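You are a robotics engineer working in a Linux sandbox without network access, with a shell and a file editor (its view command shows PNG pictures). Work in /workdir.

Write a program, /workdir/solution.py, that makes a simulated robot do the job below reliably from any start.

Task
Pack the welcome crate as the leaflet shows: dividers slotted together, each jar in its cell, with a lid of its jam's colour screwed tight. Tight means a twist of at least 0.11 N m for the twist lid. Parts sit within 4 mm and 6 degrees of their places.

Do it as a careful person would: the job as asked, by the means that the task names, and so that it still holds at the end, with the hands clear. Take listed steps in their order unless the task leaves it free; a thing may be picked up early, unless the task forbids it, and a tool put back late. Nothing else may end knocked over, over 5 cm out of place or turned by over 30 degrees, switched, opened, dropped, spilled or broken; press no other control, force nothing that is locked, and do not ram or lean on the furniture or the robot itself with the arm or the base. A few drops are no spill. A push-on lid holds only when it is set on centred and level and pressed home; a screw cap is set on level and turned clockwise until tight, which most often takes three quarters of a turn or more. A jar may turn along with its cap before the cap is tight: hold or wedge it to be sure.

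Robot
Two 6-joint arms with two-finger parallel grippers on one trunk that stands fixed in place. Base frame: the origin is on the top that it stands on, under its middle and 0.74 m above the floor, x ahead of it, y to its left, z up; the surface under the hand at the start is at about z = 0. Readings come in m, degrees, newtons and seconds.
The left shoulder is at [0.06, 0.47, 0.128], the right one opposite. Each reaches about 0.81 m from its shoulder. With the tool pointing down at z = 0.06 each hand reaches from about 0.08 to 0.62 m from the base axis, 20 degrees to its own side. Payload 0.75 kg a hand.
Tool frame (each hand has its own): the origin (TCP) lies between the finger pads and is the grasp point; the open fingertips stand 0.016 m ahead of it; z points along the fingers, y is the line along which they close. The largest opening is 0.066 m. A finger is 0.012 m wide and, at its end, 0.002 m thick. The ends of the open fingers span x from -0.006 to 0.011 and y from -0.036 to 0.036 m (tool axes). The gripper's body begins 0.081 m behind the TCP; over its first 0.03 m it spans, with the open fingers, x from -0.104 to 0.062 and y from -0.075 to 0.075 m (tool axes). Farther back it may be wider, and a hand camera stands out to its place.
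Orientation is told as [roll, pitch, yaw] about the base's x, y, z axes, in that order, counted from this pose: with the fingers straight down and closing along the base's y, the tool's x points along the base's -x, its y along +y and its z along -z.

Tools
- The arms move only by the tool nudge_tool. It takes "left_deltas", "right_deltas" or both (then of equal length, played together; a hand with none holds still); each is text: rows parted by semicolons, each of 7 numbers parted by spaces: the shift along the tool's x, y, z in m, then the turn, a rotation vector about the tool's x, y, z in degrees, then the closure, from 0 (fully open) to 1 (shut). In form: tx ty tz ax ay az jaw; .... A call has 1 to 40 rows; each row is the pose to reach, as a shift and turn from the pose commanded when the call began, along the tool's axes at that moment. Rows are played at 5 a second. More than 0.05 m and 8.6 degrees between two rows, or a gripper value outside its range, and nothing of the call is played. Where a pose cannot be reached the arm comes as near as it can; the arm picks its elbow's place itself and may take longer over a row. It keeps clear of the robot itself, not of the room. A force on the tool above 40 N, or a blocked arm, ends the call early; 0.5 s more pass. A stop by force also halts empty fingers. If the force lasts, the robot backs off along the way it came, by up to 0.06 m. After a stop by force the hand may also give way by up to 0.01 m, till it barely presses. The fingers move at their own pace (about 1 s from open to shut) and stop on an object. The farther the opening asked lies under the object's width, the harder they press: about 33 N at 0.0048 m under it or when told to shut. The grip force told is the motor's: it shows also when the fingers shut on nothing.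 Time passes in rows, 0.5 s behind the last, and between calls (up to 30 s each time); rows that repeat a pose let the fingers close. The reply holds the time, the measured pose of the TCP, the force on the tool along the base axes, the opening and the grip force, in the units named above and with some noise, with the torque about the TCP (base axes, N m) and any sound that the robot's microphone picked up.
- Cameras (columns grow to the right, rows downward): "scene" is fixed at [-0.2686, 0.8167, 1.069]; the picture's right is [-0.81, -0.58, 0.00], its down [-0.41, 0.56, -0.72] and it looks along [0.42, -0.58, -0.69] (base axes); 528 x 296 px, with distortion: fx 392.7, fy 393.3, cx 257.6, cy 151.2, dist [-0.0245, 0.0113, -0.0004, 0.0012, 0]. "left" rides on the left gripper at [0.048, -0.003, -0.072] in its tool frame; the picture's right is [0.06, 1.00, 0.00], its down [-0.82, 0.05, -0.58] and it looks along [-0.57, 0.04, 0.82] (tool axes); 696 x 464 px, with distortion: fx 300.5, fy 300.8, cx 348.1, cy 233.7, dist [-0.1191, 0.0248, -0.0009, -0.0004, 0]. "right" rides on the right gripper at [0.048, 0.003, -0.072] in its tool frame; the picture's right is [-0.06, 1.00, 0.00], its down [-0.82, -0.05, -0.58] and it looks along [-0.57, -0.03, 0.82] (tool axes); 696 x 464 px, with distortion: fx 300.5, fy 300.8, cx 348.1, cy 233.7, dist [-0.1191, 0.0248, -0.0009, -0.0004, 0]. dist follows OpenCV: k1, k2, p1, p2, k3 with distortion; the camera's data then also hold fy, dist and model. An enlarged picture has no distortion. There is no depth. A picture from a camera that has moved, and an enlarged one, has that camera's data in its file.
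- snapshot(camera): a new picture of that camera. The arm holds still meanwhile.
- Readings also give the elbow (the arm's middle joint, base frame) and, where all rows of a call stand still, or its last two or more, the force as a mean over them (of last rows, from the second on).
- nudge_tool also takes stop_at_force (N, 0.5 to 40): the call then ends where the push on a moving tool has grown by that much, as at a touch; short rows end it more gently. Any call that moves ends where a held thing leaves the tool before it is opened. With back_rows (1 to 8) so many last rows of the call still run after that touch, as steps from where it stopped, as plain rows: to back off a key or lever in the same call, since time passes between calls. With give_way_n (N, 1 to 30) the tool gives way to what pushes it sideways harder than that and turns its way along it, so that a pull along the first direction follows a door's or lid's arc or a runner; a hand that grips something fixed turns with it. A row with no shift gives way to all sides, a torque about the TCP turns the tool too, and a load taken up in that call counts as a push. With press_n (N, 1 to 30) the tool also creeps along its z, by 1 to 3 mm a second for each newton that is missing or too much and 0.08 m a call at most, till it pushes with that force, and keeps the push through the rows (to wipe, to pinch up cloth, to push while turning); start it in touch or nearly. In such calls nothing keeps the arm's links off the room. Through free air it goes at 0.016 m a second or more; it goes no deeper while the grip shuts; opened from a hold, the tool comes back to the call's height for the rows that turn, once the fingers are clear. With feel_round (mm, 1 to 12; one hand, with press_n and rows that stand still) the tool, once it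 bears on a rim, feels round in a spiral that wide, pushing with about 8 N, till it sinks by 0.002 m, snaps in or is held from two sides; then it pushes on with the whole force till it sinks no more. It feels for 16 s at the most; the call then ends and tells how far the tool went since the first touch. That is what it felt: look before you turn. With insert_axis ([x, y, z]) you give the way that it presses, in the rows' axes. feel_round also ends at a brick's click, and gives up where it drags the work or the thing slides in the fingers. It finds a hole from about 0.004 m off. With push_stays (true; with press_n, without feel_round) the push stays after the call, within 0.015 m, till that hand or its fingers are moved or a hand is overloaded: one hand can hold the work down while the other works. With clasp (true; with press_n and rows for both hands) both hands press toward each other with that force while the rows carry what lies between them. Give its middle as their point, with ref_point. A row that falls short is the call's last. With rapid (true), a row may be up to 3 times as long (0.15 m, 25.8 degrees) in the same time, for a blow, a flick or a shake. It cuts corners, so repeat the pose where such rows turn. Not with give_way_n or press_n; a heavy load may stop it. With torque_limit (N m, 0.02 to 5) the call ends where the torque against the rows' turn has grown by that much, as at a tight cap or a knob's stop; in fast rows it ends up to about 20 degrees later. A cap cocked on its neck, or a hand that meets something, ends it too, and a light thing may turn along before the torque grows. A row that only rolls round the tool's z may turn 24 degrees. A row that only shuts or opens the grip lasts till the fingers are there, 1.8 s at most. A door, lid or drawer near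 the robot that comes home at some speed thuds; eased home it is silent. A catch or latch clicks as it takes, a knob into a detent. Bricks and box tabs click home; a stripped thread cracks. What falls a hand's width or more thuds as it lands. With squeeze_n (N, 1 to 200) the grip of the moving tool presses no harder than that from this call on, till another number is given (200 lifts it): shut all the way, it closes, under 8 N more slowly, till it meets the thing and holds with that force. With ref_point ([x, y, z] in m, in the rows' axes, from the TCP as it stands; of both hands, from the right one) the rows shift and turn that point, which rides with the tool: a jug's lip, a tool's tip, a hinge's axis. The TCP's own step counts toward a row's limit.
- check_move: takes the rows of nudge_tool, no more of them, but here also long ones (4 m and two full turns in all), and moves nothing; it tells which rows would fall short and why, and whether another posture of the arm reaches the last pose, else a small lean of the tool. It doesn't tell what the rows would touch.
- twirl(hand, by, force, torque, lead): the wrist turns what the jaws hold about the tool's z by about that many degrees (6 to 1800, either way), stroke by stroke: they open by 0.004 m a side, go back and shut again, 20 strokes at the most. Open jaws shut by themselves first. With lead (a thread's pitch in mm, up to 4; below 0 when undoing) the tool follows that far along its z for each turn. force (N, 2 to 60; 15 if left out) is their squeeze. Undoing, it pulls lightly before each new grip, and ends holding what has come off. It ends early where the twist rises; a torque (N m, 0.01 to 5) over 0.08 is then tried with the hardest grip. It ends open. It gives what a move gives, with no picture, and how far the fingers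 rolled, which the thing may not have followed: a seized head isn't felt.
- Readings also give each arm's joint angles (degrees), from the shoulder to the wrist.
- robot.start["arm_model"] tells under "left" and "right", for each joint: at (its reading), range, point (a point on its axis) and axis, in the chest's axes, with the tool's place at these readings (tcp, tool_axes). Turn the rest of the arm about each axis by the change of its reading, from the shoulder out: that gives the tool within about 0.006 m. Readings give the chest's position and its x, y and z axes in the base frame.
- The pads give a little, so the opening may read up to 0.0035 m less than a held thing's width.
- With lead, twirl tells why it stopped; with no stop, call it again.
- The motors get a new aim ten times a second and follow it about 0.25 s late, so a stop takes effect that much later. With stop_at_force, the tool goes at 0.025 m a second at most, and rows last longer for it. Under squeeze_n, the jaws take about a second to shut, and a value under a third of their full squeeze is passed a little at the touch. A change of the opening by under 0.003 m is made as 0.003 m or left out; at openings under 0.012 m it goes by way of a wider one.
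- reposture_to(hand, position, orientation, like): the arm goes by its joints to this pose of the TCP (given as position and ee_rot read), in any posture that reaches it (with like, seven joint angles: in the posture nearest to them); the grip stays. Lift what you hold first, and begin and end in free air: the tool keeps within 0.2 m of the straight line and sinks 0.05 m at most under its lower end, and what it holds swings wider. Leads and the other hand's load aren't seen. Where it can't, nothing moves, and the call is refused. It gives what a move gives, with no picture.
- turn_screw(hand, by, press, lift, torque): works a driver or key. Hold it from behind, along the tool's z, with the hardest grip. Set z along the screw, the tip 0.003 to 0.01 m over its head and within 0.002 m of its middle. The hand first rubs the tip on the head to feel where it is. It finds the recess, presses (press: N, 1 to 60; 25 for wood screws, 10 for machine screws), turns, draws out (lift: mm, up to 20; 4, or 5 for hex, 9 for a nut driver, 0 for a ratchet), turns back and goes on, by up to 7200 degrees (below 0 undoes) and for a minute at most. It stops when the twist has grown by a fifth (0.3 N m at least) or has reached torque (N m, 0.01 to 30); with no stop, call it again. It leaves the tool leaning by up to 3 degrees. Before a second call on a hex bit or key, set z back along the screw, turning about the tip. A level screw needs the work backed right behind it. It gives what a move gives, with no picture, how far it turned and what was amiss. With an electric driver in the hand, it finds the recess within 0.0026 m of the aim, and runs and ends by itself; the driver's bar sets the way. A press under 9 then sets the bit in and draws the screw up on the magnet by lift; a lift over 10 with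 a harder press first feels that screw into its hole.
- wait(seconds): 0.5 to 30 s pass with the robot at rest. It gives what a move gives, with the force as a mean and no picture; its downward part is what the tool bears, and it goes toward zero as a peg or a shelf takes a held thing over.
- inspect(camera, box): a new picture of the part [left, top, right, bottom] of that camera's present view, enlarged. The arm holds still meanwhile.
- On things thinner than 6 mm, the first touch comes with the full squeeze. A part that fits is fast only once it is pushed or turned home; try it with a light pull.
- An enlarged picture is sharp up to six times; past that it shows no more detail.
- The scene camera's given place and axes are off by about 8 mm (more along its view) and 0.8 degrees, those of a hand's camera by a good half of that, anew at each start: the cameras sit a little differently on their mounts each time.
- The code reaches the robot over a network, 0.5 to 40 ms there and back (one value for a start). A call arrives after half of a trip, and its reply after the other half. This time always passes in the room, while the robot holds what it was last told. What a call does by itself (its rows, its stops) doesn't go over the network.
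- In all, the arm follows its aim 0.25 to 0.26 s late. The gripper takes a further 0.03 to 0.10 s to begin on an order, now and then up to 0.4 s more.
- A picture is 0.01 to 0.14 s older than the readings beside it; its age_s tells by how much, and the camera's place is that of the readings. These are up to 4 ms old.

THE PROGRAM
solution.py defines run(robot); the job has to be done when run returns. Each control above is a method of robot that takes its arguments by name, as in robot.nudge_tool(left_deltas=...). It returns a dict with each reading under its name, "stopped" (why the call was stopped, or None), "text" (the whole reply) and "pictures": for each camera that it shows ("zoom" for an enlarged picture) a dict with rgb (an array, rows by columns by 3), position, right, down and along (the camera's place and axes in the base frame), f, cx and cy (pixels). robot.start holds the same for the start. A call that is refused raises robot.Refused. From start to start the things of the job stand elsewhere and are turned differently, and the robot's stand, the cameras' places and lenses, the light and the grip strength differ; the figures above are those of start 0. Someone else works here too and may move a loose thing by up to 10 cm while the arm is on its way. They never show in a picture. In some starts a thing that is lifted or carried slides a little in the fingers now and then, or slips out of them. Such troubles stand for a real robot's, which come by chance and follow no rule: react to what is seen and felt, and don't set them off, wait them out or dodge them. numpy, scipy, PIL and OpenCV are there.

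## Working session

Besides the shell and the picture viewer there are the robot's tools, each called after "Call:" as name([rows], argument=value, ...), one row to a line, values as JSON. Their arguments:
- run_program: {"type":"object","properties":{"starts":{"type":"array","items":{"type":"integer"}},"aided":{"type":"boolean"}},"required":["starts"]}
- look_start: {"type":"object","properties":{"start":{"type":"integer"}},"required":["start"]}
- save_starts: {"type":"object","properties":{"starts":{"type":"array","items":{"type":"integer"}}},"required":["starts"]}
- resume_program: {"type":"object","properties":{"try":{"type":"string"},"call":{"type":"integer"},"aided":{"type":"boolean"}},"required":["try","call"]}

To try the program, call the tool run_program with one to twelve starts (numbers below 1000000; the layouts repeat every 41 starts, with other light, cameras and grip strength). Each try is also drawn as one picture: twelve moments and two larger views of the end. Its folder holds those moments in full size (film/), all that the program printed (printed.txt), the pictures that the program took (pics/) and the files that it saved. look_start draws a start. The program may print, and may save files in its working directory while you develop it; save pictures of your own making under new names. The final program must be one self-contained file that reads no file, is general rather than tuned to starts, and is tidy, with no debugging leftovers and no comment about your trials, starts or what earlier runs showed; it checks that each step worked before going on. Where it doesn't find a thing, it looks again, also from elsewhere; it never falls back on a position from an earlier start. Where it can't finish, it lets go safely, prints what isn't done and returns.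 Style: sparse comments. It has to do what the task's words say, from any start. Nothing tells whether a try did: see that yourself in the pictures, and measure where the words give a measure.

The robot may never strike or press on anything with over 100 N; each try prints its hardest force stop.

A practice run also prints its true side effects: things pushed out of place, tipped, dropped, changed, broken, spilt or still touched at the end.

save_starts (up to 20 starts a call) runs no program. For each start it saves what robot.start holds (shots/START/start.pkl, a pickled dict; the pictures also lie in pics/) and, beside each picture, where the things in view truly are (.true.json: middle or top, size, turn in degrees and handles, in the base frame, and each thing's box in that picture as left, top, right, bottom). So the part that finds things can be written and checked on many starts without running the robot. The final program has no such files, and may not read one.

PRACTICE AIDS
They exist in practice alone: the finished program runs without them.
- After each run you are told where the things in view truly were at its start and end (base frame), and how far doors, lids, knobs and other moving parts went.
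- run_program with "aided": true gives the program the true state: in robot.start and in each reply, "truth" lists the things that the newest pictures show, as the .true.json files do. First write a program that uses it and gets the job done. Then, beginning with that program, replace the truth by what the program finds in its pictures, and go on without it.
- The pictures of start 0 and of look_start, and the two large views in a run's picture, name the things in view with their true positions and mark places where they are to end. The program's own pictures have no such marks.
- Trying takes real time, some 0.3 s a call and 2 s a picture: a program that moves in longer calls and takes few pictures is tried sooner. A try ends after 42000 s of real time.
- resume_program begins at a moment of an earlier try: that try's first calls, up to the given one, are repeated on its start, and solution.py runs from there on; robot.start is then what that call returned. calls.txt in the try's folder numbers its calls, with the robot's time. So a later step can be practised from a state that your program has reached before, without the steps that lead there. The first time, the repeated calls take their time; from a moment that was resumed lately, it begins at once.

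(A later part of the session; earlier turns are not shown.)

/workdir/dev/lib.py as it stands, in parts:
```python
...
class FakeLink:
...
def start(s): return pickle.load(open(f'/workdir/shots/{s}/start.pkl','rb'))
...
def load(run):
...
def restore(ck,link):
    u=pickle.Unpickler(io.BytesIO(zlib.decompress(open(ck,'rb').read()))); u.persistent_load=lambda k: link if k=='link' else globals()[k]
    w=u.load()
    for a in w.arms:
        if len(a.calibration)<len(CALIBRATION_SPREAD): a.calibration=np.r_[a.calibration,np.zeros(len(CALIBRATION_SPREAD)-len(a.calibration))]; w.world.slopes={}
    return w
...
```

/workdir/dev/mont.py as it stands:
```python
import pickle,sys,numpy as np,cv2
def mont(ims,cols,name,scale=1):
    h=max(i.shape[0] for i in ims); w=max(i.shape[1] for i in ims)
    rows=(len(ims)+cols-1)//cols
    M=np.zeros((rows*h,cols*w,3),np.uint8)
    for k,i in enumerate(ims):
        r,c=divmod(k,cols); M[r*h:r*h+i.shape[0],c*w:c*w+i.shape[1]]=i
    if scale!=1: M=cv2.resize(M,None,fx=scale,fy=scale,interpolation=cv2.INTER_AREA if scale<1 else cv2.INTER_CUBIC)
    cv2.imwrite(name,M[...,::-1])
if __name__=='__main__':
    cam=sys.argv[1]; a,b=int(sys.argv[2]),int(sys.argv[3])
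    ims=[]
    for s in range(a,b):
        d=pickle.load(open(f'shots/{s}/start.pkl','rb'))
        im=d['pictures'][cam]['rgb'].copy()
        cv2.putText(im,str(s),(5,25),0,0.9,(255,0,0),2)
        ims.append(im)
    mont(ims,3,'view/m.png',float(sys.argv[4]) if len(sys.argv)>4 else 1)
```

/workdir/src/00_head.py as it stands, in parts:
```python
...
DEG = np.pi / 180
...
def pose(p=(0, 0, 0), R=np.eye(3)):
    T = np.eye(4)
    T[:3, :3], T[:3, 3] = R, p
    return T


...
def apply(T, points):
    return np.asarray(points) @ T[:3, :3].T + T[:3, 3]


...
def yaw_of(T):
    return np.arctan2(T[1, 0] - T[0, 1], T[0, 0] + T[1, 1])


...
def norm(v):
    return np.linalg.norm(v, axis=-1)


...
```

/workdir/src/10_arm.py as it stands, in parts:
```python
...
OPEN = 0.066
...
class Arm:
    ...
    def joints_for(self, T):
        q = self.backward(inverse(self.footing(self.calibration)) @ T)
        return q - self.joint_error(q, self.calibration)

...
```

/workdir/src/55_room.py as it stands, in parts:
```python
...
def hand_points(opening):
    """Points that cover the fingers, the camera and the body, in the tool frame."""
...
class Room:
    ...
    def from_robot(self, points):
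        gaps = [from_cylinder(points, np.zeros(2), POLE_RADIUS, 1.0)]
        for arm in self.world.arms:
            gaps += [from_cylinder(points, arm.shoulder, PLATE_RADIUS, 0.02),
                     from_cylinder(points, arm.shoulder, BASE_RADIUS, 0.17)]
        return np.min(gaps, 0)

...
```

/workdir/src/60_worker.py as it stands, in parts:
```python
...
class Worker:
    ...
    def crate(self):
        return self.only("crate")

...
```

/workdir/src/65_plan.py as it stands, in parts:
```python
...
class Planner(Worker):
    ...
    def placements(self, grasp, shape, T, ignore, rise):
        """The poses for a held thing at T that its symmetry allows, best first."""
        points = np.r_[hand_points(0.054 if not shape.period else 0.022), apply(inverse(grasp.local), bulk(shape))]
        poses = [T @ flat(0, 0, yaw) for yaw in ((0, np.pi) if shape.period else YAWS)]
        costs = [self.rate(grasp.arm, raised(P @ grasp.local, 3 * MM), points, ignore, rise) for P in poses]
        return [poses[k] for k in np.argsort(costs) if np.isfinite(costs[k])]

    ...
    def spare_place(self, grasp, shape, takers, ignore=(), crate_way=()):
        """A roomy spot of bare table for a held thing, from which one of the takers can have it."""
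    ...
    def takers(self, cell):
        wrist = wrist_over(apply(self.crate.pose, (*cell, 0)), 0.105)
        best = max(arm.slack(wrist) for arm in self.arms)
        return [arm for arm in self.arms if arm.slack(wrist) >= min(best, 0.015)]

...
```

```bash
cd /workdir && cat src/70_handling*
```

```text
# ---------------------------------------------------------------- taking and setting down

GRIP_WIDTH = {"jar": (38, 46), "lid": (44, 51), "divider": (2, 8), "crate": (4, 10)}
RELEASE = {"jar": 0.054, "lid": 0.055, "divider": 0.022, "crate": 0.03}
IN_HAND = {"jar": (3, 1, 2, 1.5, 2, 1), "lid": (3, 1, 1, 1, 3, 1), "divider": (2, 1, .7, .5, 1, 1)}
LAG, SLIDE = 3.5 * MM, 12 * MM
SEEKING = np.array([(0, 0, 0), (0, 1, 0), (0, -1, 0), (1, 0, 0), (-1, 0, 0)]) * MM
SEATED_LID = FLOOR + JAR_HEIGHT - 6 * MM
TIGHT_TOP = FLOOR + JAR_HEIGHT + 3.5 * MM
TIGHT = 0.18


class Handler(Planner):
    """The single moves of the job, each aimed by a fresh look."""

    def __init__(self, robot):
        super().__init__(robot)
        self.free_twist = {}

    def lower(self, arm, poses):
        """Go down through the poses one by one; False where something holds the hand back."""
        for T in poses:
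            for _ in range(2):
                if not arm.follow([T]):
                    return False
                note("  lower", difference(arm.hand, T)[:3] * 1e3, "Fz", arm.value("force")[2])  #D
                if arm.hand[2, 3] - T[2, 3] < LAG:
                    break
            else:
                return False
        return True

    def touch_down(self, arm):
        """Sink until what the hand holds bears on something."""
        for _ in range(3):
            before = arm.hand
            if not arm.press([before] * 2, 4) or before[2, 3] - arm.hand[2, 3] < 0.7 * MM:
                break

    def withdraw(self, arm, height):
        arm.follow(rising(arm, arm.hand, height))

    def locate(self, arm, thing):
        """Look from where the hand is, and from above if that tells too little."""
        before, back = thing.pose, arm.hand
        view = self.picture(arm)
        if arm.held_width:
            self.check_hold(view)
        found = self.measure(view, thing)
        if found is None or thing.sightings[-1].doubt[:2].max() > 1.2 * MM:
            if not thing.shape.period:
                thing.missed += 1
                if thing.missed > 2 or shows_gone(view, thing):
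                    self.lose(thing)
                raise Trouble(f"the {thing.colour} {thing.kind} does not show where it was")
            found = self.overview(arm, thing)[1]
            if apart(found, before) < 0.012:
                self.travel(arm, back)
        if norm(difference(found, before) * [1, 1, 0, 0, 0, 0.1]) > 0.012:
            raise Trouble(f"the {thing.kind} has been moved")
        return found

    def grab(self, thing, grasp, kind, seat=np.eye(4)):
        """Close the fingers on a thing, or on its part at seat; the pose of what they hold."""
        arm, local = grasp.arm, seat @ grasp.local
        self.tried.append(thing.pose @ local)
        self.make_way_for(arm)
        arm.jaw = 1 - grasp.opening / OPEN
        self.travel(arm, within_reach(arm, backed(thing.pose @ local, 0.08)))
        arm.follow(line(arm.hand, backed(self.locate(arm, thing) @ local, 0.035)))
        T = self.locate(arm, thing)
        if self.lower(arm, [backed(T @ local, depth) for depth in (0.024, 0.012, 0)]):
            error = arm.settle(T @ local, tries=4)
            arm.grip(0)
            note("grab", kind, arm.name, grasp.lean, error * 1e3, "width %.1f" % (arm.width * 1e3))  #D
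            if GRIP_WIDTH[kind][0] < arm.width / MM < GRIP_WIDTH[kind][1]:
                return T @ seat
            arm.grip(grasp.opening)
        arm.follow(line(arm.hand, backed(arm.hand, 0.04)))
        raise Trouble(f"the fingers missed the {kind}")

    def lift(self, grasp, shape, T, height):
        arm = grasp.arm
        held = inverse(arm.hand) @ T
        held[1, 3] -= apply(held, grasp.point * [0, 0, 1])[1]
        grasp.shape, self.hold = shape, grasp
        arm.held_width, arm.load = arm.width, 1.8 * (shape.kind == "jar")
        self.holding(held)
        arm.follow([within_reach(arm, P) for P in line(arm.hand, raised(arm.hand, height), 0.01)])
        self.check_hold(self.picture(arm))

    def holding(self, held):
        self.hold.local = inverse(held)
        self.hold.arm.carried = apply(held, bulk(self.hold.shape))

    def check_hold(self, view):
        """Follow the held thing if it has shifted in the fingers."""
        shape, held = self.hold.shape, inverse(self.hold.local)
        spread = np.multiply(IN_HAND[shape.kind], [MM] * 3 + [DEG] * 3)
        sighting = Sighting(view.moved_to(np.eye(4)), shape, held, spread, 3 * MM)
        d = difference(sighting.pose, held); note("in hand", shape.kind, "%.2f %.2f" % (sighting.agrees, sighting.seen), d[:3] * 1e3, d[3:] / DEG, "doubt", sighting.doubt * ([1e3] * 3 + [57] * 3), "w %.1f" % (view.opening * 1e3), true_hold(self, view))  #D
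        if sighting.agrees > 0.8 and shape.kind == "lid":
            self.holding(sighting.pose)

    def take_divider(self, place):
        if len(self.stock.holds) + len(self.contents.dividers) < len(DIVIDER_PLACES):
            raise Trouble("a divider has been dropped")
        slot = max(self.stock.holds)
        shape, rack = Divider(self.stock.holds[slot]), self.only("rack")
        for grasp in self.divider_grasps(slot):
            T = rack.pose @ in_slot(slot) @ grasp.local
            if (self.placements(grasp, shape, self.crate.pose @ place, [self.crate], 0.07)
                    and self.allowed(grasp.arm, [backed(T, 0.06), T])):
                T = self.grab(rack, grasp, "divider", in_slot(slot))
                del self.stock.holds[slot]
                self.world.move(rack, rack.pose)
                return self.lift(grasp, shape, T, 0.05)
        raise Trouble("no hand can bring the divider to the crate")

    def take(self, thing, grasp):
        T = self.grab(thing, grasp, thing.kind)
        self.world.retire(thing)
        self.room.vacate(thing.place)
        self.lift(grasp, thing.shape, T, 0.025)

    def let_go(self, height=0.03):
        arm = self.hold.arm
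        arm.empty()
        arm.grip(RELEASE[self.hold.shape.kind])
        self.hold = None
        self.withdraw(arm, height)

    def held_pose(self):
        return self.hold.arm.hand @ inverse(self.hold.local)

    def set_aside(self, takers, crate_way=()):
        """Stand the held thing on a free spot of the table."""
        hold, arm = self.hold, self.hold.arm
        T = self.spare_place(hold, hold.shape, takers, crate_way=crate_way)[0]
        if T is None:
            raise Trouble(f"there is no room to put the {hold.shape.kind} down")
        T = self.placement(hold, hold.shape, T, (), 0.025)
        self.travel(arm, raised(T @ hold.local, 0.025))
        self.check_hold(self.picture(arm))
        self.lower(arm, [raised(T @ hold.local, height) for height in (0.016, 0.008, 0.002)])
        self.touch_down(arm)
        if self.held_pose()[2, 3] > 8 * MM:
            self.room.forget(T[:3, 3], 0.05, 30)
            raise Trouble("something is in the way on the table")
        self.world.things.append(Thing(hold.shape, self.held_pose()))
        self.let_go()

    def drag(self, grasp, goal):
        """Slide the crate over the table by one of its walls."""
        arm, crate = grasp.arm, self.crate
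        T = self.grab(crate, grasp, "crate")
        local = inverse(T) @ arm.hand
        if arm.follow([P @ local for P in line(T, goal, 0.008)]):
            arm.settle(goal @ local, 2 * MM, 2 * MM)
        T = arm.hand @ inverse(local)
        self.room.vacate(crate.place, 0.11)
        self.world.move(crate, flat(*T[:2, 3], yaw_of(T)))
        arm.grip(RELEASE["crate"])
        self.withdraw(arm, 0.04)
        arm.jaw = 0.0
        self.overview(arm, crate)

    def hover(self, place, rise, height):
        """Bring the held thing over its place in the crate; that place, as seen from there."""
        hold, arm, crate = self.hold, self.hold.arm, self.crate
        local = inverse(crate.pose) @ self.placement(hold, hold.shape, crate.pose @ place, [crate], rise)
        self.tried.append(crate.pose @ local @ hold.local)
        self.travel(arm, within_reach(arm, raised(self.tried[-1], height)))
        return self.locate(arm, crate) @ local

    def seated(self):
        return self.held_pose()[2, 3] < FLOOR + SLIDE

    def confirm_seat(self, place):
        """Let go if the held thing has reached its place, and tell its pose in the crate."""
        hold, arm, crate = self.hold, self.hold.arm, self.crate
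        if self.seated():
            self.touch_down(arm)
            view = self.picture(arm)
            self.check_hold(view)  #D
            self.world.move(crate, crate.pose)
            found = self.measure(view, crate)
            seat = inverse(crate.pose if found is None else found) @ self.held_pose()
            note("seat", (seat - place)[:3, 3] * 1e3, "F", arm.value("force"))  #D
            if apart(seat, place) < 8 * MM:
                self.let_go(0.05)
                return place @ flat(0, 0, np.pi * (seat[:3, 0] @ place[:3, 0] < 0))
        hold.knocks += 1
        self.withdraw(arm, 0.08 - self.held_pose()[2, 3])
        raise Trouble(f"the {hold.shape.kind} did not go home")

    def level_divider(self, place):
        """Stand the held divider on a wall: that sets it level and tells how deep it hangs."""
        hold, arm = self.hold, self.hold.arm
        for side in (1, -1):
            rim = pose(np.r_[side * place[:2, 1] * (CRATE_HALF - WALL / 2), CRATE_HEIGHT], place[:3, :3])
            if self.placements(hold, hold.shape, self.crate.pose @ rim, [self.crate], 0.03):
                T = self.hover(rim, 0.03, 0.035) @ hold.local
                self.lower(arm, [raised(T, height * MM) for height in (22, 14, 7, 2)])
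                self.touch_down(arm)
                excess = self.held_pose()[2, 3] - CRATE_HEIGHT
                note("levelled", excess * 1e3)  #D
                if abs(excess) < SLIDE:
                    self.holding(inverse(arm.hand) @ raised(self.held_pose(), -excess))
                return self.withdraw(arm, 0.03)

    def insert_divider(self, place):
        """Dip one end in, bring it against the wall, level the divider and slide it down."""
        hold, arm = self.hold, self.hold.arm
        if hold.knocks:
            self.level_divider(place)
        aside = self.crate.pose[:3, :3] @ place[:3, :3] @ SEEKING[max(hold.knocks - 1, 0) % 3] * 2
        seat = shifted(self.hover(place, 0.07, 0.075), aside)

        def at(x, low, high, side):
            slope = ry(side * np.arcsin((high - low) * MM / hold.shape.length))
            return seat @ pose((side * x * MM, 0, (low + high) / 2 * MM - FLOOR), slope) @ hold.local

        dip = hold.shape.length / MM / 10
        side = max((1, -1), key=lambda side: arm.margin(at(-4, 56, 56 + dip, side)))
        first, *rest = [at(*step, side) for step in (
            (-4, 56, 56 + dip), (-4, 41, 41 + dip), (2, 41, 41 + dip), (2, 41, 41 + dip / 2), (2, 40, 40),
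            (2, 32, 32), (2, 24, 24), (2, 16, 16), (2, 8, 8))]
        arm.follow(line(arm.hand, first))
        arm.settle(first)
        self.lower(arm, rest)
        return self.confirm_seat(place)

    def insert_jar(self, cell):
        hold, arm = self.hold, self.hold.arm
        place = flat(*cell, 0, FLOOR)
        seat = self.hover(place, 0.05, 0.075) @ hold.local
        for offset in SEEKING * (2 + hold.knocks % 2 * 2):
            T = shifted(seat, self.crate.pose[:3, :3] @ offset)
            arm.follow(line(arm.hand, raised(T, 0.048)))
            arm.settle(raised(T, 0.048), upright=2 * MM)
            self.lower(arm, [raised(T, height * MM) for height in (40, 32, 22, 11, 2)])
            if self.seated():
                break
            self.withdraw(arm, FLOOR + 0.048 - self.held_pose()[2, 3])
        return self.confirm_seat(place)

    def aim_lid(self, cell, roll):
        """Look past the held lid at its jar; the pose in which the lid rests on the neck."""
        hold, arm = self.hold, self.hold.arm
        jar = self.crate.pose @ flat(*cell, 0, FLOOR)
        yaw = arm.heading(jar[:3, 3]) - roll - yaw_and_swing(hold.local[:3, :3])[0]
        points = np.r_[hand_points(arm.width), arm.carried]
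        for extra in np.array([0, 70, 140]) * DEG:
            above = flat(*jar[:2, 3], yaw - extra, SEATED_LID + 0.05) @ hold.local
            looks = [within_reach(arm, above @ pose((-0.018, side * 0.058, 0))) for side in (1, -1)]
            looks = [(min(arm.margin(T), self.gap([T], points) * 5), T) for T in looks]
            for _, T in sorted((look for look in looks if look[0] > DEG), key=lambda look: -look[0]):
                self.travel(arm, T)
                view = self.picture(arm)
                self.check_hold(view)
                sighting = in_cell(view, Jar(jam_of(cell)), jar)
                if sighting.agrees > 0.7 and sighting.doubt[:2].max() < 1.2 * MM:
                    seat = flat(*apply(sighting.pose, EZ * JAR_HEIGHT)[:2], yaw, SEATED_LID)
                    return shifted(seat, SEEKING[hold.knocks % len(SEEKING)] * 1.5)
            self.overview(arm, self.crate)
            if apart(jar, self.crate.pose @ flat(*cell)) > 4 * MM:
                break
        raise Trouble("the jar does not show where it was")

    def screw_on(self, cell):
        """Set the lid on its jar and run it down, short of tight; its place in the crate and the angle."""
        hold, arm = self.hold, self.hold.arm
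        first, last = self.free_rolls(arm, apply(self.crate.pose, (*cell, 0.083)))
        seat = self.aim_lid(cell, first)
        arm.follow(line(arm.hand, raised(seat @ hold.local, 0.013)))
        arm.settle(raised(seat @ hold.local, 0.013), upright=2 * MM)
        if not self.lower(arm, [raised(seat @ hold.local, height * MM) for height in (8, 4, 0)]):
            hold.knocks += 1
            self.withdraw(arm, 0.03)
            raise Trouble("the lid did not go onto the neck")
        arm.press([seat @ hold.local] * 2, 5)
        note("lid on", difference(self.held_pose(), seat)[:3] * 1e3, true_cell(self, cell))  #D
        twists = []
        for angles in np.array_split(np.arange(6 * DEG, min(last - first, 255 * DEG), 6 * DEG), 6):
            moved = arm.press([seat @ flat(0, 0, -angle, -angle / 130 / DEG * MM) @ hold.local for angle in angles], 5)
            twists.append(arm.twist())
            note("  run %.0f twist %.3f" % (angles[-1] / DEG, twists[-1]), arm.value("ft_torque")[2], difference(self.held_pose(), seat)[:3] * 1e3, "Fz", arm.value("force")[2], true_cell(self, cell))  #D
            if not moved or twists[-1] > twists[0] + 0.07:
                break
        self.free_twist[arm] = min(np.median(twists), 0.08)
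        self.let_go(0.022)
        return apply(inverse(self.crate.pose), seat[:3, 3]), angles[-1]

    def tighten(self, arm, centre, done):
        """Bear on the lid with the fingertips, so that the jar stays put, and twist it tight."""
        point = apply(self.crate.pose, centre) * [1, 1, 0] + EZ * (TIGHT_TOP + TIP)
        first, last = self.free_rolls(arm, point)
        first, force, twists = max(first, last - 200 * DEG), 12, []
        start = rolled_to(arm, point, first)
        for _ in range(6):
            arm.jaw = 1 - 0.037 / OPEN
            if apart(arm.hand, start) > 0.02 or arm.adrift:
                self.travel(arm, raised(start, 0.016))
            arm.follow(arm.arc(arm.hand, raised(start, 0.016)))
            arm.settle(raised(start, 0.009), upright=2 * MM)
            arm.follow([raised(start, 3 * MM), start])
            moved, roll, twists = arm.press([start] * 2, force), first, twists[-5:]
            note("top", difference(arm.hand, start)[:3] * 1e3, "Fz", arm.value("force")[2], "w %.1f" % (arm.width * 1e3))  #D
            height = arm.hand[2, 3] - point[2]
            while moved and roll < last - 7 * DEG and len(twists) < 10 and not is_tight(twists):
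                step = min((24 if done < 230 * DEG and not twists else 8) * DEG, last - roll)
                moved = arm.press([rolled_to(arm, point, roll + step * k / 2) for k in (1, 2, 2)], force)
                if moved:
                    roll, done, twist = roll + step, done + step, arm.twist() - self.free_twist[arm]
                    note("  tighten %.0f twist %.3f" % (done / DEG, twist), arm.value("ft_torque")[2], difference(arm.hand, start)[:3] * 1e3, "Fz", arm.value("force")[2], force, true_cell(self, apply(inverse(self.crate.pose), point)[:2]))  #D
                    twists = twists + [twist] if twist > TIGHT / 3 else []
                    height = arm.hand[2, 3] - point[2]
                    if len(twists) > 2 and twist < TIGHT and abs(arm.value("force")[2]) < 25:
                        force = min(force + 2, 18)
            self.withdraw(arm, 0.02)
            if is_tight(twists) and abs(height) < 4 * MM:
                return
            force, twists = force - 2 * (not moved), twists * (not is_tight(twists))
        raise Trouble("the lid would not go tight")


def is_tight(twists):
    """Whether the last steps of a turn met a high twist, or many in a row a fairly high one."""
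    return len(twists) > 2 and np.mean(twists[-3:]) > (TIGHT if len(twists) < 6 else 0.8 * TIGHT)


def jam_of(cell):
    return next(jam for jam in JAMS if cell in CELLS[jam])


def in_cell(view, jar, guess):
    sighting = Sighting(view, jar, guess, np.array([3 * MM, 3 * MM, 1 * MM, 0.3 * DEG, 0.3 * DEG, 1]), 4 * MM,
                        clear=view.clear)
    note("jar in cell", "%.2f %.2f" % (sighting.agrees, sighting.seen), difference(sighting.pose, guess)[:3] * 1e3, sighting.doubt[:3] * 1e3)  #D
    return sighting


def sits_at(view, shape, T):
    """Whether the picture shows this part packed, at T."""
    if shape.kind == "lid":
        rim = apply(T, ring(0.02, FLOOR + JAR_HEIGHT - T[2, 3])[0])
        shown = view.shows(rim)
        note("lid covers", view.likeness(shape.colour, view.pixels(rim))[shown].mean())  #D
        return shown.sum() > 16 and view.likeness(shape.colour, view.pixels(rim))[shown].mean() > 0.5
    if shape.kind == "jar":
        sighting = in_cell(view, shape, T)
        shown = sighting.agrees > 0.6 or shape.confirmed(view, sighting.pose)
    else:
        sighting = Sighting(view, DividerTop(shape.length), T, np.array([MM, MM, MM / 2, 0.2 * DEG, 0.2 * DEG, 3 * DEG]), 3 * MM)
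        note("divider top", sighting.agrees, difference(sighting.pose, T)[[0, 1, 5]] * [1e3, 1e3, 57])  #D
        shown = sighting.agrees > 0.45 and abs(difference(sighting.pose, T)[5]) < 6 * DEG
    return shown and apart(sighting.pose, T) < 4.5 * MM
```

```bash
cd /workdir && ls dev runs bak && cat dev/trace.py dev/resume.py dev/build.py dev/ed.py dev/lib.py dev/m5.py dev/m7.py dev/s1.py
```

```text
bak:
021

dev:
a1.py
a2.py
a3.py
a4.py
a5.py
a6.py
a7.py
a8.py
base.py
build.py
c1.py
c2.py
c3.py
d1.py
d10.py
d2.py
d3.py
d4.py
d5.py
d6.py
d7.py
d8.py
d9.py
e1.py
e10.py
e11.py
e12.py
e13.py
e2.py
e3.py
e4.py
e5.py
e6.py
e7.py
e8.py
e9.py
ed.py
g1.py
g2.py
k1.py
k2.py
k3.py
k4.py
k5.py
kin.py
lib.py
m1.py
m2.py
m3.py
m4.py
m5.py
m6.py
m7.py
mont.py
p1.py
p2.py
p3.py
resume.py
s1.py
src_old
trace.py
truth.py
v1.py
v2.py
vis0.py
x0.py
x1.py

runs:
002_start1
004_start15
005_start15
006_start1
007_start1
007_start26
008_start1
008_start5
009_start1
010_start10
010_start12
010_start17
010_start2
010_start24
010_start30
010_start36
010_start8
011_start0
011_start17
012_start0
012_start17
013_start0
013_start17
014_start17
015_start17
016_start17
017_start17
018_start17
019_start17
020_start14
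020_start7
021_start10
021_start12
021_start16
021_start20
021_start24
021_start29
021_start32
021_start36
021_start37
021_start38
021_start5
021_start9
022_start0
022_start1
022_start11
022_start2
022_start29
022_start3
022_start36
022_start38
022_start4
022_start6
022_start8
022_start9
023_start38
import pickle, time, traceback
_inner = run
class _Traced:
    def __init__(s, robot):
        s._r = robot; s.Refused = robot.Refused; s.start = robot.start; s.log = [('start', {}, s._strip(robot.start))]
    def _strip(s, r):
        r = dict(r); r['pictures'] = {c: {k: v for k, v in p.items() if k != 'rgb'} for c, p in r.get('pictures', {}).items()}
        return r
    def __getattr__(s, name):
        def f(**k):
            try: r = getattr(s._r, name)(**k)
            except s.Refused as e:
                s.log.append((name, k, {'refused': str(e)})); raise
            s.log.append((name, k, s._strip(r))); return r
        return f
_T = None; _F = None
def note(*a):
    np.set_printoptions(precision=2, suppress=True, linewidth=200)
    print('[%d]' % (len(_T.log) - 1), *a, file=_F, flush=True)
def truth(name=''):
    for _, _, r in _T.log[::-1]:
        if r.get('truth') is not None: return [t for t in r['truth'] if name in t['name']]
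    return []
def true_hold(w, view):
    h = w.hold; P = view.hand @ inverse(h.local); c = apply(P, EZ * h.shape.high[2] / 2)
    T = sorted(truth(h.shape.kind), key=lambda t: norm(t['centre'] - c))
    if not T: return ''
    return 'TRUE %s tilt %s' % (np.round(view.hand[:3, :3].T @ (T[0]['centre'] - c) * 1e3, 1), T[0]['tilt'])
def true_cell(w, cell):
    c = apply(w.crate.pose, (*cell, 0)); T = [t for t in truth() if norm((t['centre'] - c)[:2]) < .02 and t['centre'][2] > .03]
    j = [t for t in T if 'jar' in t['name']]; l = [t for t in T if 'lid' in t['name']]
    if not (j and l): return ''
    return 'TRUE lid %s t%s jar y%.0f rel %.0f' % (np.round(np.subtract(l[0]['centre'], j[0]['centre']) * 1e3), l[0]['tilt'], j[0]['yaw'], (j[0]['yaw'] - l[0]['yaw']) % 360)
def true_crate():
    c = truth('crate')
    if not c: return ''
    c = c[0]; C = flat(*c['centre'][:2], c['yaw'] * DEG); o = 'TRUE'
    for t in truth():
        if t is not c and norm(np.subtract(t['centre'], c['centre'])[:2]) < .1:
            p = apply(inverse(C), t['centre']) * 1e3; d = 'divider' in t['name']
            o += ' %s(%.0f,%.0f,%.0f%s%s)' % (t['name'][-3:], *p, ' y%.0f' % (wrap((t['yaw'] - c['yaw']) * DEG, np.pi / 2) / DEG) if d else '', ' t%s' % t['tilt'] if t['tilt'] else '')
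    return o
import io, base64, zlib
class _P(pickle.Pickler):
    def persistent_id(s, o):
        if isinstance(o, Link): return 'link'
        if isinstance(o, type) and globals().get(o.__name__) is o: return o.__name__
def checkpoint(w):
    f = io.BytesIO(); _P(f, 2).dump(w); open('ck%d.ck' % (len(_T.log) - 1), 'wb').write(zlib.compress(f.getvalue()))
def restore(robot):
    link = Link(robot); u = pickle.Unpickler(io.BytesIO(zlib.decompress(base64.b64decode(_CK))))
    u.persistent_load = lambda k: link if k == 'link' else globals()[k]
    return u.load()
def run(robot):
    global _T, _F
    _T = _Traced(robot); _F = open('notes.txt', 'w')
    try: _inner(_T)
    except Exception:
        note(traceback.format_exc()); raise
    finally:
        pickle.dump(_T.log, open('log.pkl', 'wb')); _F.close()
def run(robot):
    packer = restore(robot)
    packer.pack(); packer.finish(); print(packer.steps())
import sys,glob,base64
def text(): return ''.join(open(f).read() for f in sorted(glob.glob('/workdir/src/*.py')))
if __name__=='__main__':
    t=text()
    if len(sys.argv)==1: t=''.join(l for l in t.splitlines(True) if not l.rstrip().endswith('#D'))
    open('/workdir/solution.py','w').write(t+''.join('\n\n'+(open('/workdir/dev/'+f).read() if f.endswith('.py') else '_CK=%r\n'%base64.b64encode(open(f,'rb').read())) for f in sys.argv[1:]))
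import re
def sub(f, a, b, n=1):
    p='/workdir/src/'+f; t=open(p).read()
    assert t.count(a)==n, (f, a[:60], t.count(a))
    open(p,'w').write(t.replace(a,b))
def between(f, a, b, new):
    p='/workdir/src/'+f; t=open(p).read()
    i=t.index(a); j=t.index(b,i+1) if b else len(t)
    open(p,'w').write(t[:i]+new+t[j:])
import sys,glob,pickle,json
sys.path.insert(0,'/workdir/dev')
for _f in sorted(glob.glob('/workdir/src/*.py')): exec(compile(open(_f).read(),_f,'exec'))
from mont import mont
np.set_printoptions(precision=2,suppress=True,linewidth=170)
class FakeLink:
    def __init__(s,start): s.start=s.last=start
def start(s): return pickle.load(open(f'/workdir/shots/{s}/start.pkl','rb'))
import os
def load(run):
    run=run if os.path.isdir(run) else '/workdir/runs/'+run
    log=pickle.load(open(run+'/log.pkl','rb')); files=sorted(glob.glob(run+'/pics/*.png'),key=lambda f:(int(os.path.basename(f).split('_')[0]),f))
    for c,p in log[0][2]['pictures'].items(): p['rgb']=cv2.imread(run+f'/pics/000_{c}.png')[...,::-1].copy()
    rest=[f for f in files if not os.path.basename(f).startswith('000_')]; k=0
    for n,a,r in log[1:]:
        for c,p in r.get('pictures',{}).items():
            p['file']=rest[k]; k+=1
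    return log
def pic(p):
    if 'rgb' not in p: p=dict(p,rgb=cv2.imread(p['file'])[...,::-1].copy())
    return p
def shots(log):
    """yields (index, camera, picture, readings, truth)"""
    last=log[0][2]
    for i,(n,a,r) in enumerate(log):
        if 'left_position' in r: last=r
        if i and r.get('pictures'): yield i,a.get('camera'),list(r['pictures'].values())[0],last,r.get('truth')
def overlay(im,v,s,col=(255,0,0)):
    P=s.shape.outline(apply(inverse(s.pose),v.eye))[0]
    for q in v.pixels(apply(s.pose,P)): cv2.circle(im,tuple(np.round(q).astype(int)),0,col,-1)
    return im
import zlib,io
def restore(ck,link):
    u=pickle.Unpickler(io.BytesIO(zlib.decompress(open(ck,'rb').read()))); u.persistent_load=lambda k: link if k=='link' else globals()[k]
    w=u.load()
    for a in w.arms:
        if len(a.calibration)<len(CALIBRATION_SPREAD): a.calibration=np.r_[a.calibration,np.zeros(len(CALIBRATION_SPREAD)-len(a.calibration))]; w.world.slopes={}
    return w
def crop(im,c,r,k):
    c=np.round(c).astype(int); p=cv2.copyMakeBorder(im,r,r,r,r,0)[max(c[1],0):c[1]+2*r,max(c[0],0):c[0]+2*r]
    return cv2.resize(p,None,fx=k,fy=k,interpolation=cv2.INTER_CUBIC)
def zoomed(v,centre,r,k,sets):
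    c=np.round(v.pixels(centre)).astype(int); im=crop(v.rgb,c,r,k)
    for P,col in sets:
        if P.shape[1]==3: P=v.pixels(P)
        for q in (P-c+r+.5)*k-.5: cv2.circle(im,tuple(np.round(q).astype(int)),1,col,-1)
    return im
from lib import *
ims=[]
a=sys.argv[1:]
for run,js in zip(a[::2],a[1::2]):
    S=list(shots(load(run)))
    for j in map(int,js.split(',')):
        i,c,p,last,tr=[s for s in S if s[0]<=j][-1]; im=pic(p)['rgb'].copy(); cv2.putText(im,f'{run[-7:]} {i} {c}',(5,20),0,.6,(255,255,0),2); ims.append(cv2.resize(im,None,fx=.8,fy=.8,interpolation=cv2.INTER_AREA))
mont(ims,3,'/workdir/view/m.png')
from lib import *
# crops of all pictures that show a true point: run x y z from to
run=sys.argv[1]; P=np.array(list(map(float,sys.argv[2:5]))); a,b=map(int,sys.argv[5:7]); r=int(sys.argv[7]) if len(sys.argv)>7 else 70
log=load(run); L=FakeLink(log[0][2]); cks=sorted(glob.glob(f'/workdir/runs/{run}/ck*.ck'),key=lambda f:int(f.split('ck')[-2][:-1]))
w=restore([c for c in cks if int(c.split('ck')[-2][:-1])<=a][-1],L); ims=[]
for i,c,p,last,tr in shots(log):
    if a<=i<=b and len(ims)<18:
        L.last=last; arm=w.arms[c=='right']; arm.empty(); v=View(pic(p),arm)
        if v.shows([P])[0] and in_range(v,P):
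            im=crop(v.rgb,v.pixels(P),r,2); cv2.putText(im,f'{i}',(5,20),0,.6,(255,255,0),2); ims.append(im)
mont(ims,6,'/workdir/view/m.png')
import sys,re,glob
for f in sorted(glob.glob(f'/workdir/runs/{sys.argv[1]}*/notes.txt')):
    o=''
    for l in open(f):
        if 'lid on' in l:
            m=re.search(r'rel (\d+)',l); r0=int(m.group(1)) if m else 0; o+='\n  '
        m=re.search(r'(run|tighten) (\d+) twist (\S+).*Fz (\S+)(.*rel (\d+))?',l)
        if m and (m.group(1)=='tighten' or int(m.group(2))>215): o+=f" {'R'*(m.group(1)=='run')}{(int(m.group(6) or 0)-r0)%360}:{float(m.group(3))*100:.0f}/{float(m.group(4)):.0f}"
        if '] top' in l: o+=' |'
    print(f.split('/')[-2],o)
```

```bash
cd /workdir && ls runs/022_start3 runs/022_start3/pics | head -80; cat dev/g1.py dev/g2.py
```

```text
runs/022_start3:
calls.txt
ck1044.ck
ck1139.ck
ck1237.ck
ck128.ck
ck173.ck
ck221.ck
ck265.ck
ck303.ck
ck349.ck
ck394.ck
ck436.ck
ck457.ck
ck46.ck
ck55.ck
ck553.ck
ck656.ck
ck754.ck
ck850.ck
ck947.ck
film
film.png
log.pkl
notes.txt
pics
printed.txt
solution.py

runs/022_start3/pics:
000_left.json
000_left.png
000_right.json
000_right.png
000_scene.json
000_scene.png
011_left.json
011_left.png
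015_left.json
015_left.png
019_left.json
019_left.png
022_left.json
022_left.png
027_left.json
027_left.png
031_left.json
031_left.png
038_right.json
038_right.png
042_right.json
042_right.png
047_right.json
047_right.png
051_right.json
051_right.png
054_right.json
054_right.png
058_right.json
058_right.png
062_right.json
062_right.png
066_right.json
066_right.png
069_right.json
069_right.png
074_right.json
074_right.png
078_right.json
078_right.png
099_right.json
099_right.png
1000_left.json
1000_left.png
1003_left.json
1003_left.png
1006_left.json
1006_left.png
1011_right.json
1011_right.png
import re
def run(robot):
    w=Packer(robot); rng=np.random.default_rng(0); out=[]
    for arm in w.arms: arm.resync(); w.park(arm)
    for arm in w.arms[1:]:
      for centre,n in (((0.08,0.0),150),((0.12,-0.4),70)):
        for _ in range(n):
            poses=[]; v=None
            while len(poses)<16:
                if v is None:
                    u=np.r_[np.array(centre)+rng.uniform(-.2,.2,2),rng.uniform(.01,.2),rng.uniform(-np.pi,np.pi),rng.choice([0,0,1])*rng.uniform(-.8,.8)]
                else: u=v+rng.normal(0,1,5)*[.025,.025,.02,.3,.1*(v[4]!=0)]
                T=pose(u[:3],hand_down(u[3],u[4]))
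                if arm.margin(T)>2*DEG and .01<u[2]<.22 and abs(u[4])<.9 and np.abs(u[:2]-centre).max()<.22 and u[0]>-.06 and (v is None or abs(arm.joints_for(T)[5]-arm.joints_for(poses[-1])[5])<1.5):
                    poses.append(T); v=u
            first=posture(arm,*PARK); way=arm.arc(first,pose([.25,-.15,.22],poses[0][:3,:3]))[::2]+[pose([.25,-.15,.22],poses[0][:3,:3])]
            try: t=w.link.call('check_move',**arm.rows(way+poses))['text']
            except Trouble as e: continue
            m=re.search(r'fall short: row ([\d, ]+) \((.*)',t); bad=[int(x)-1-len(way) for x in m.group(1).split(',')] if m else []
            out.append((arm.name,poses,bad,m and m.group(2)))
    pickle.dump(out,open('body.pkl','wb')); print(len(out))
from lib import *
def note(*a): pass
D=pickle.load(open('/workdir/runs/023_start38/body.pkl','rb')); L=FakeLink(start(38)); arm=Arm(L,'right')
import collections
print(collections.Counter((r or '').split(':')[1].split(';')[0] if r else None for *_,r in D))
X=[]
for n,poses,bad,why in D:
    if bad and min(bad)<0: continue
    for k,T in enumerate(poses):
        if k in bad and (k-1 in bad): continue     # only first of a run
        if k not in bad and (k-1 in bad) and 0: continue
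        X.append((T,k in bad))
print(len(X),sum(b for _,b in X))
HP=hand_points(OPEN); rows=[]
for T,b in X:
    q=arm.joints_for(T); e,wr,_=arm.chain(q); P=apply(T,HP)
    fore=wr+(e-wr)*np.linspace(0,1,20)[:,None]; ax=wr+(T[:3,3]-wr)*np.linspace(0,1,20)[:,None]
    rows.append((b,norm(P[:,:2]).min(),norm(fore[:,:2]).min(),norm(ax[:,:2]).min(),from_cylinder(P,arm.shoulder,0.0,.17).min(),from_cylinder(P,arm.shoulder,.1,.02).min(),*T[:3,3],q[5],T[2,2]))
R=np.array(rows); np.save('/tmp/body.npy',R)
far=R[:,4]>.2
def table(col,sel,edges):
    for a,b in zip(edges,edges[1:]):
        m=sel&(R[:,col]>=a)&(R[:,col]<b); print('%.3f:%d/%d'%(a,R[m,0].sum(),m.sum()),end=' ')
    print()
print('hand pts to pole'); table(1,far,np.arange(0,.2,.01))
print('axis to pole'); table(3,far,np.arange(0,.24,.01))
print('hand to base axis'); table(4,R[:,1]>.17,np.arange(0,.2,.01))
m=far&(R[:,0]>0)&(R[:,1]>.085); print(R[m][:20,[1,2,3,6,7,8,9,10]])
```

```bash
cd /workdir && cp -r src bak/022 && python dev/g2.py; python - <<'E'
import pickle,re,collections
D=pickle.load(open('/workdir/runs/023_start38/body.pkl','rb'))
for n,poses,bad,why in D[:400]:
    if why and 'joint 6' in why: print(bad,why[:300]); break
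s=pickle.load(open('/workdir/shots/0/start.pkl','rb'))
print(s['arm_model']['right'])
E
```

```text
Counter({None: 85, " the arm would meet the robot's body": 79, ' joint 6 at its end (1 is at the shoulder)': 48, ' joint 1 at its end (1 is at the shoulder)': 2, ' joint 5 at its end (1 is at the shoulder)': 1, ' joint 1, 6 at its end (1 is at the shoulder)': 1})
2153 138
hand pts to pole
0.000:46/145 0.010:15/64 0.020:8/75 0.030:3/44 0.040:4/75 0.050:0/62 0.060:0/76 0.070:0/70 0.080:0/66 0.090:1/61 0.100:0/89 0.110:2/76 0.120:0/77 0.130:1/54 0.140:0/65 0.150:2/60 0.160:2/66 0.170:1/48 0.180:1/42 
axis to pole
0.000:3/7 0.010:1/4 0.020:7/10 0.030:3/9 0.040:10/25 0.050:9/27 0.060:11/30 0.070:8/42 0.080:9/45 0.090:4/55 0.100:4/58 0.110:4/56 0.120:2/71 0.130:1/61 0.140:0/67 0.150:0/67 0.160:0/57 0.170:0/77 0.180:2/76 0.190:0/81 0.200:2/55 0.210:1/78 0.220:0/56 
hand to base axis
0.000:4/5 0.010:2/5 0.020:5/12 0.030:6/12 0.040:4/13 0.050:5/24 0.060:5/23 0.070:3/25 0.080:3/31 0.090:3/29 0.100:3/35 0.110:1/22 0.120:0/28 0.130:0/18 0.140:0/19 0.150:0/23 0.160:0/18 0.170:1/20 0.180:0/19 
[[ 0.15  0.23  0.23  0.16 -0.17  0.03 -2.2  -1.  ]
 [ 0.11  0.19  0.19  0.13 -0.14  0.05 -2.54 -1.  ]
 [ 0.21  0.29  0.29  0.21 -0.2   0.15 -2.33 -1.  ]
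 [ 0.14  0.22  0.22  0.13 -0.18  0.21 -2.12 -1.  ]
 [ 0.11  0.19  0.19  0.1  -0.15  0.11 -2.27 -1.  ]
 [ 0.24  0.32  0.32  0.28 -0.16  0.06 -2.54 -1.  ]
 [ 0.17  0.3   0.21  0.17 -0.12  0.15 -2.39 -0.73]
 [ 0.15  0.26  0.26  0.26 -0.06  0.13 -2.24 -1.  ]
 [ 0.1   0.2   0.2   0.2  -0.04  0.19 -2.12 -1.  ]
 [ 0.17  0.25  0.25  0.17 -0.18  0.16 -2.3  -1.  ]
 [ 0.3   0.37  0.37  0.29 -0.24  0.05 -2.61 -1.  ]
 [ 0.28  0.38  0.35  0.25 -0.25  0.04 -2.77 -0.94]
 [ 0.19  0.27  0.26  0.17 -0.2   0.12 -2.6  -0.98]
 [ 0.3   0.38  0.39  0.32 -0.21  0.13 -2.67 -1.  ]
 [ 0.16  0.24  0.24 -0.04 -0.24  0.2  -1.7  -1.  ]]
[3, 4, 5, 6, 7, 8, 9, 10, 11, 12, 13, 14, 15] row 19: joint 6 at its end (1 is at the shoulder); short by 0.004 m and 59.0 degrees; another posture of the arm reaches the last pose)
{'at': [18.75, 4.73, 0.0, 85.26, -0.21, 90.63, 18.67], 'range': [[-175.0, 175.0], [-104.0, 70.0], [0.0, 0.0], [2.0, 178.0], [-175.0, 175.0], [-105.0, 126.0], [-175.0, 175.0]], 'point': [[0.06, -0.47, -0.048], [0.06, -0.47, 0.0], [0.06, -0.47, 0.0], [0.1396, -0.443, 0.2941], [0.329, -0.3787, 0.2941], [0.4237, -0.3465, 0.2942], [0.4228, -0.3473, 0.1894]], 'axis': [[0.0, 0.0, 1.0], [-0.3215, 0.9469, 0.0], [0.0, 0.0, 0.0], [-0.3215, 0.9469, 0.0], [0.9469, 0.3215, 0.0002], [-0.3215, 0.9469, -0.0037], [-0.0089, -0.007, -0.9999]], 'slides': [False, False, False, False, False, False, False], 'tcp': [0.422, -0.3479, 0.0944], 'tool_axes': [[-1.0, -0.0005, 0.0081], [-0.0006, 1.0, -0.007], [-0.0081, -0.007, -0.9999]]}
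```

```bash
cd /workdir && grep -n "TROUBLE\|=====\|CUT" runs/022_start38/notes.txt | tail -30; tail -5 runs/022_start38/printed.txt; echo; cat runs/022_start4/notes.txt | tail -30
```

```text
109:[249] ===== damson jar t 340.4
127:[287] ===== checking the last part t 384.2
131:[290] ===== gooseberry jar t 389.2
149:[331] ===== checking the last part t 434.4
153:[334] ===== gooseberry jar t 439.0
172:[371] ===== checking the last part t 477.5
182:[383] ===== marmalade jar t 504.4
201:[421] ===== checking the last part t 545.8
205:[424] ===== marmalade jar t 550.4
224:[464] ===== checking the last part t 597.6
228:[467] ===== damson lid t 602.6
247:[526] TROUBLE damson lid the right arm cannot get the lid to its place
248:[526] ===== damson lid t 667.4
249:[532] TROUBLE damson lid the right arm cannot get the lid to its place
250:[532] ===== damson lid t 667.4
251:[538] TROUBLE damson lid the right arm cannot get the lid to its place
252:[538] ===== damson lid t 667.4
253:[544] TROUBLE damson lid the right arm cannot get the lid to its place
254:[544] ===== damson lid t 667.4
255:[550] TROUBLE damson lid the right arm cannot get the lid to its place
256:[550] ===== damson lid t 667.4
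257:[556] TROUBLE damson lid the right arm cannot get the lid to its place
258:[556] ===== damson lid t 667.4
259:[562] TROUBLE damson lid the right arm cannot get the lid to its place
260:[562] ===== damson lid t 667.4
261:[568] TROUBLE damson lid the right arm cannot get the lid to its place
262:[568] ===== damson lid t 667.4
263:[574] TROUBLE damson lid the right arm cannot get the lid to its place
264:[574] ===== damson lid t 667.4
265:[580] TROUBLE damson lid the right arm cannot get the lid to its place
damson lid: the right arm cannot get the lid to its place
damson lid: the right arm cannot get the lid to its place
damson lid: the right arm cannot get the lid to its place
damson lid: the right arm cannot get the lid to its place
Not done: damson lid, damson lid, gooseberry lid, gooseberry lid, marmalade lid, marmalade lid

[23] Traceback (most recent call last):
  File "solution.py", line 2211, in run
    try: _inner(_T)
         ~~~~~~^^^^
  File "solution.py", line 2150, in run
    packer.finish()
    ~~~~~~~~~~~~~^^
  File "solution.py", line 2143, in finish
    self.attempt("parking", self.park, arm)
    ~~~~~~~~~~~~^^^^^^^^^^^^^^^^^^^^^^^^^^^
  File "solution.py", line 2111, in attempt
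    step(*arguments)
    ~~~~^^^^^^^^^^^^
  File "solution.py", line 1252, in park
    self.go(arm, pose(T[:3, 3], rz(yaw_of(T @ pose(R=DOWN))) @ self.swing(arm) @ DOWN))
    ~~~~~~~^^^^^^^^^^^^^^^^^^^^^^^^^^^^^^^^^^^^^^^^^^^^^^^^^^^^^^^^^^^^^^^^^^^^^^^^^^^^
  File "solution.py", line 1242, in go
    arm.follow(rising(arm, arm.hand, 0.16 - arm.hand[2, 3]))
    ~~~~~~~~~~^^^^^^^^^^^^^^^^^^^^^^^^^^^^^^^^^^^^^^^^^^^^^^
  File "solution.py", line 327, in follow
    return self.play(aims, **options)
           ~~~~~~~~~^^^^^^^^^^^^^^^^^
  File "solution.py", line 300, in play
    poses, before = [], self.backward(self.aim)
                        ~~~~~~~~~~~~~^^^^^^^^^^
  File "solution.py", line 188, in backward
    w = T[:3, 3] - T[:3, 2] * HAND - self.shoulder
        ~^^^^^^^
TypeError: 'NoneType' object is not subscriptable
```

```bash
cd /workdir && sed -n 226,250p runs/022_start38/notes.txt | cut -c1-220; cat > dev/g3.py <<'E'
from lib import *
log=load('022_start38')
for i in range(520,534):
    n,a,r=log[i]
    if n=='check_move':
        print(i,n,len(list(a.values())[0].split(';')),[l for l in r['text'].split('\n') if 'short' in l or 'reach' in l])
    else: print(i,n,r.get('right_position'),r.get('right_ee_rot'),r.get('right_joint angles'))
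L=FakeLink(log[0][2]); 
for i in range(526,0,-1):
    if 'left_position' in log[i][2]: L.last=log[i][2]; break
def note(*a): pass
w=restore('/workdir/runs/022_start38/ck526.ck',L); h=w.hold
print(h.lean,h.cell,w.crate.pose[:2,3],yaw_of(w.crate.pose)/DEG,[a.name for a in w.takers(h.cell)])
T,c=w.spare_place(h,h.shape,w.takers(h.cell)); print(T[:3,3],c)
for P in w.placements(h,h.shape,T,(),.025)[:6]:
    H=P@h.local; print(h.arm.joints_for(H)/DEG, norm(apply(H,hand_points(OPEN))[:,:2]).min(), w.room.from_robot(apply(H,hand_points(OPEN))).min())
E
python dev/g3.py
```

```text
[467] jar in cell 1.00 1.00 [ 0.08  0.47 -0.01] [0.43 0.5  0.99]
[467] done TRUE der(1,0,25 y0) der(32,1,25 y-2) der(-31,-1,25 y1 t2) jar(64,31,39) jar(62,-31,39) jar(2,-29,39) jar(4,33,39) jar(-61,-30,39) jar(-62,31,39)
[467] ===== damson lid t 602.6
[472] measure lid 1.00 1.00 [-0.83  0.73  0.8 ] -1.8905251017009022e-16 doubt [0.11 0.09 3.05]
[476] measure lid 0.98 1.00 [-0.14  0.22  0.58] 2.518363649173565e-17 doubt [0.09 0.07 3.98]
[477]   lower [-0.45 -1.33  0.81] Fz 5.4
[478]   lower [-1.05 -0.9   1.75] Fz 5.1
[479]   lower [-1.14 -1.37  1.51] Fz 4.7
[485] grab lid left -10 [-0.16 -0.17  0.23] width 47.5
[488] in hand lid 0.97 0.76 [ 0.19  0.04 -0.54] [-0.77  0.39 -0.13] doubt [0.13 0.08 0.24 0.75 1.29 0.99] w 47.5 TRUE [-4.1 -1.3 -1.1] tilt 0
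[492] in hand lid 0.97 0.78 [-0.21 -0.17  0.68] [ 0.35 -0.96  0.06] doubt [0.13 0.08 0.22 0.66 1.11 0.99] w 47.5 TRUE [-2.9  2.7 -1. ] tilt 0
[493]   lower [-1.25 -0.14  0.43] Fz -0.8
[494]   lower [-1.05  0.8  -0.84] Fz 4.8
[495]   lower [-0.53  0.59 -1.03] Fz 1.3
[505] measure lid 1.00 1.00 [-0.43 -0.71  0.89] 2.257326876086003e-18 doubt [0.15 0.14 3.98]
[508] measure lid 1.00 1.00 [-0.11  0.01  0.42] 4.809918263762505e-18 doubt [0.11 0.11 3.98]
[509]   lower [-0.34 -0.39 -2.5 ] Fz 0.7
[510]   lower [ 0.49 -0.85 -4.15] Fz 0.2
[511]   lower [ 0.82 -1.11 -2.92] Fz 6.3
[517] grab lid right 10 [-1.12 -0.4  -3.05] width 47.8
[520] in hand lid 1.00 0.79 [ 1.36  0.17 -0.52] [-0.21 -0.32  0.04] doubt [0.15 0.08 0.33 0.6  0.72 0.98] w 47.8 TRUE [-1.2 -2.6  0.7] tilt 0
[526] TROUBLE damson lid the right arm cannot get the lid to its place
[526] ===== damson lid t 667.4
[532] TROUBLE damson lid the right arm cannot get the lid to its place
[532] ===== damson lid t 667.4
520 snapshot None None None
521 check_move 28 ["right hand would fall short: row 21, 22, 23, 24, 25, 26, 27, 28 (row 21: the arm would meet the robot's body; short by 0.021 m and 0.0 degrees; another posture of the arm reaches the last pose)"]
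522 check_move 28 ["right hand would fall short: row 20, 21, 22, 23, 24, 25, 26, 27, 28 (row 20: the arm would meet the robot's body; short by 0.023 m and 0.0 degrees; another posture of the arm reaches the last pose)"]
523 check_move 28 ["right hand would fall short: row 21, 22, 23, 24, 25, 26, 27, 28 (row 21: the arm would meet the robot's body; short by 0.037 m and 0.0 degrees; another posture of the arm reaches the last pose)"]
524 check_move 28 ["right hand would fall short: row 20, 21, 22, 23, 24, 25, 26, 27, 28 (row 20: the arm would meet the robot's body; short by 0.024 m and 0.0 degrees; another posture of the arm reaches the last pose)"]
525 check_move 29 ["right hand would fall short: row 22, 23, 24, 25, 26, 27, 28, 29 (row 22: the arm would meet the robot's body; short by 0.051 m and 0.0 degrees; another posture of the arm reaches the last pose)"]
526 check_move 28 ["right hand would fall short: row 20, 21, 22, 23, 24, 25, 26, 27, 28 (row 20: the arm would meet the robot's body; short by 0.023 m and 0.0 degrees; another posture of the arm reaches the last pose)"]
527 check_move 28 ["right hand would fall short: row 21, 22, 23, 24, 25, 26, 27, 28 (row 21: the arm would meet the robot's body; short by 0.021 m and 0.0 degrees; another posture of the arm reaches the last pose)"]
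528 check_move 28 ["right hand would fall short: row 20, 21, 22, 23, 24, 25, 26, 27, 28 (row 20: the arm would meet the robot's body; short by 0.023 m and 0.0 degrees; another posture of the arm reaches the last pose)"]
529 check_move 28 ["right hand would fall short: row 21, 22, 23, 24, 25, 26, 27, 28 (row 21: the arm would meet the robot's body; short by 0.037 m and 0.0 degrees; another posture of the arm reaches the last pose)"]
530 check_move 28 ["right hand would fall short: row 20, 21, 22, 23, 24, 25, 26, 27, 28 (row 20: the arm would meet the robot's body; short by 0.024 m and 0.0 degrees; another posture of the arm reaches the last pose)"]
531 check_move 29 ["right hand would fall short: row 22, 23, 24, 25, 26, 27, 28, 29 (row 22: the arm would meet the robot's body; short by 0.051 m and 0.0 degrees; another posture of the arm reaches the last pose)"]
532 check_move 28 ["right hand would fall short: row 20, 21, 22, 23, 24, 25, 26, 27, 28 (row 20: the arm would meet the robot's body; short by 0.023 m and 0.0 degrees; another posture of the arm reaches the last pose)"]
533 check_move 28 ["right hand would fall short: row 21, 22, 23, 24, 25, 26, 27, 28 (row 21: the arm would meet the robot's body; short by 0.021 m and 0.0 degrees; another posture of the arm reaches the last pose)"]
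10 (-0.062, 0.031) [0.21 0.07] -92.60341062893708 ['left']
[-0.16  0.06  0.  ] 1.8452870584626082
[111.84  44.18  61.45   2.2   63.56  -8.1 ] 0.08052261873459934 0.03052261873459934
[112.78  44.24  61.35  -0.89  63.68   8.94] 0.08108178996936975 0.03108178996936975
[110.93  44.71  60.47   5.15  64.75 -25.01] 0.07693482493053493 0.026934824930534923
[113.68  44.86  60.18  -3.78  65.11  25.78] 0.085833003097232 0.035833003097232
[110.13  45.79  58.43   7.65  67.16 -41.49] 0.08425697235044971 0.03425697235044971
[114.46  46.04  57.96  -6.18  67.73  42.16] 0.09533880776774946 0.045338807767749456
```

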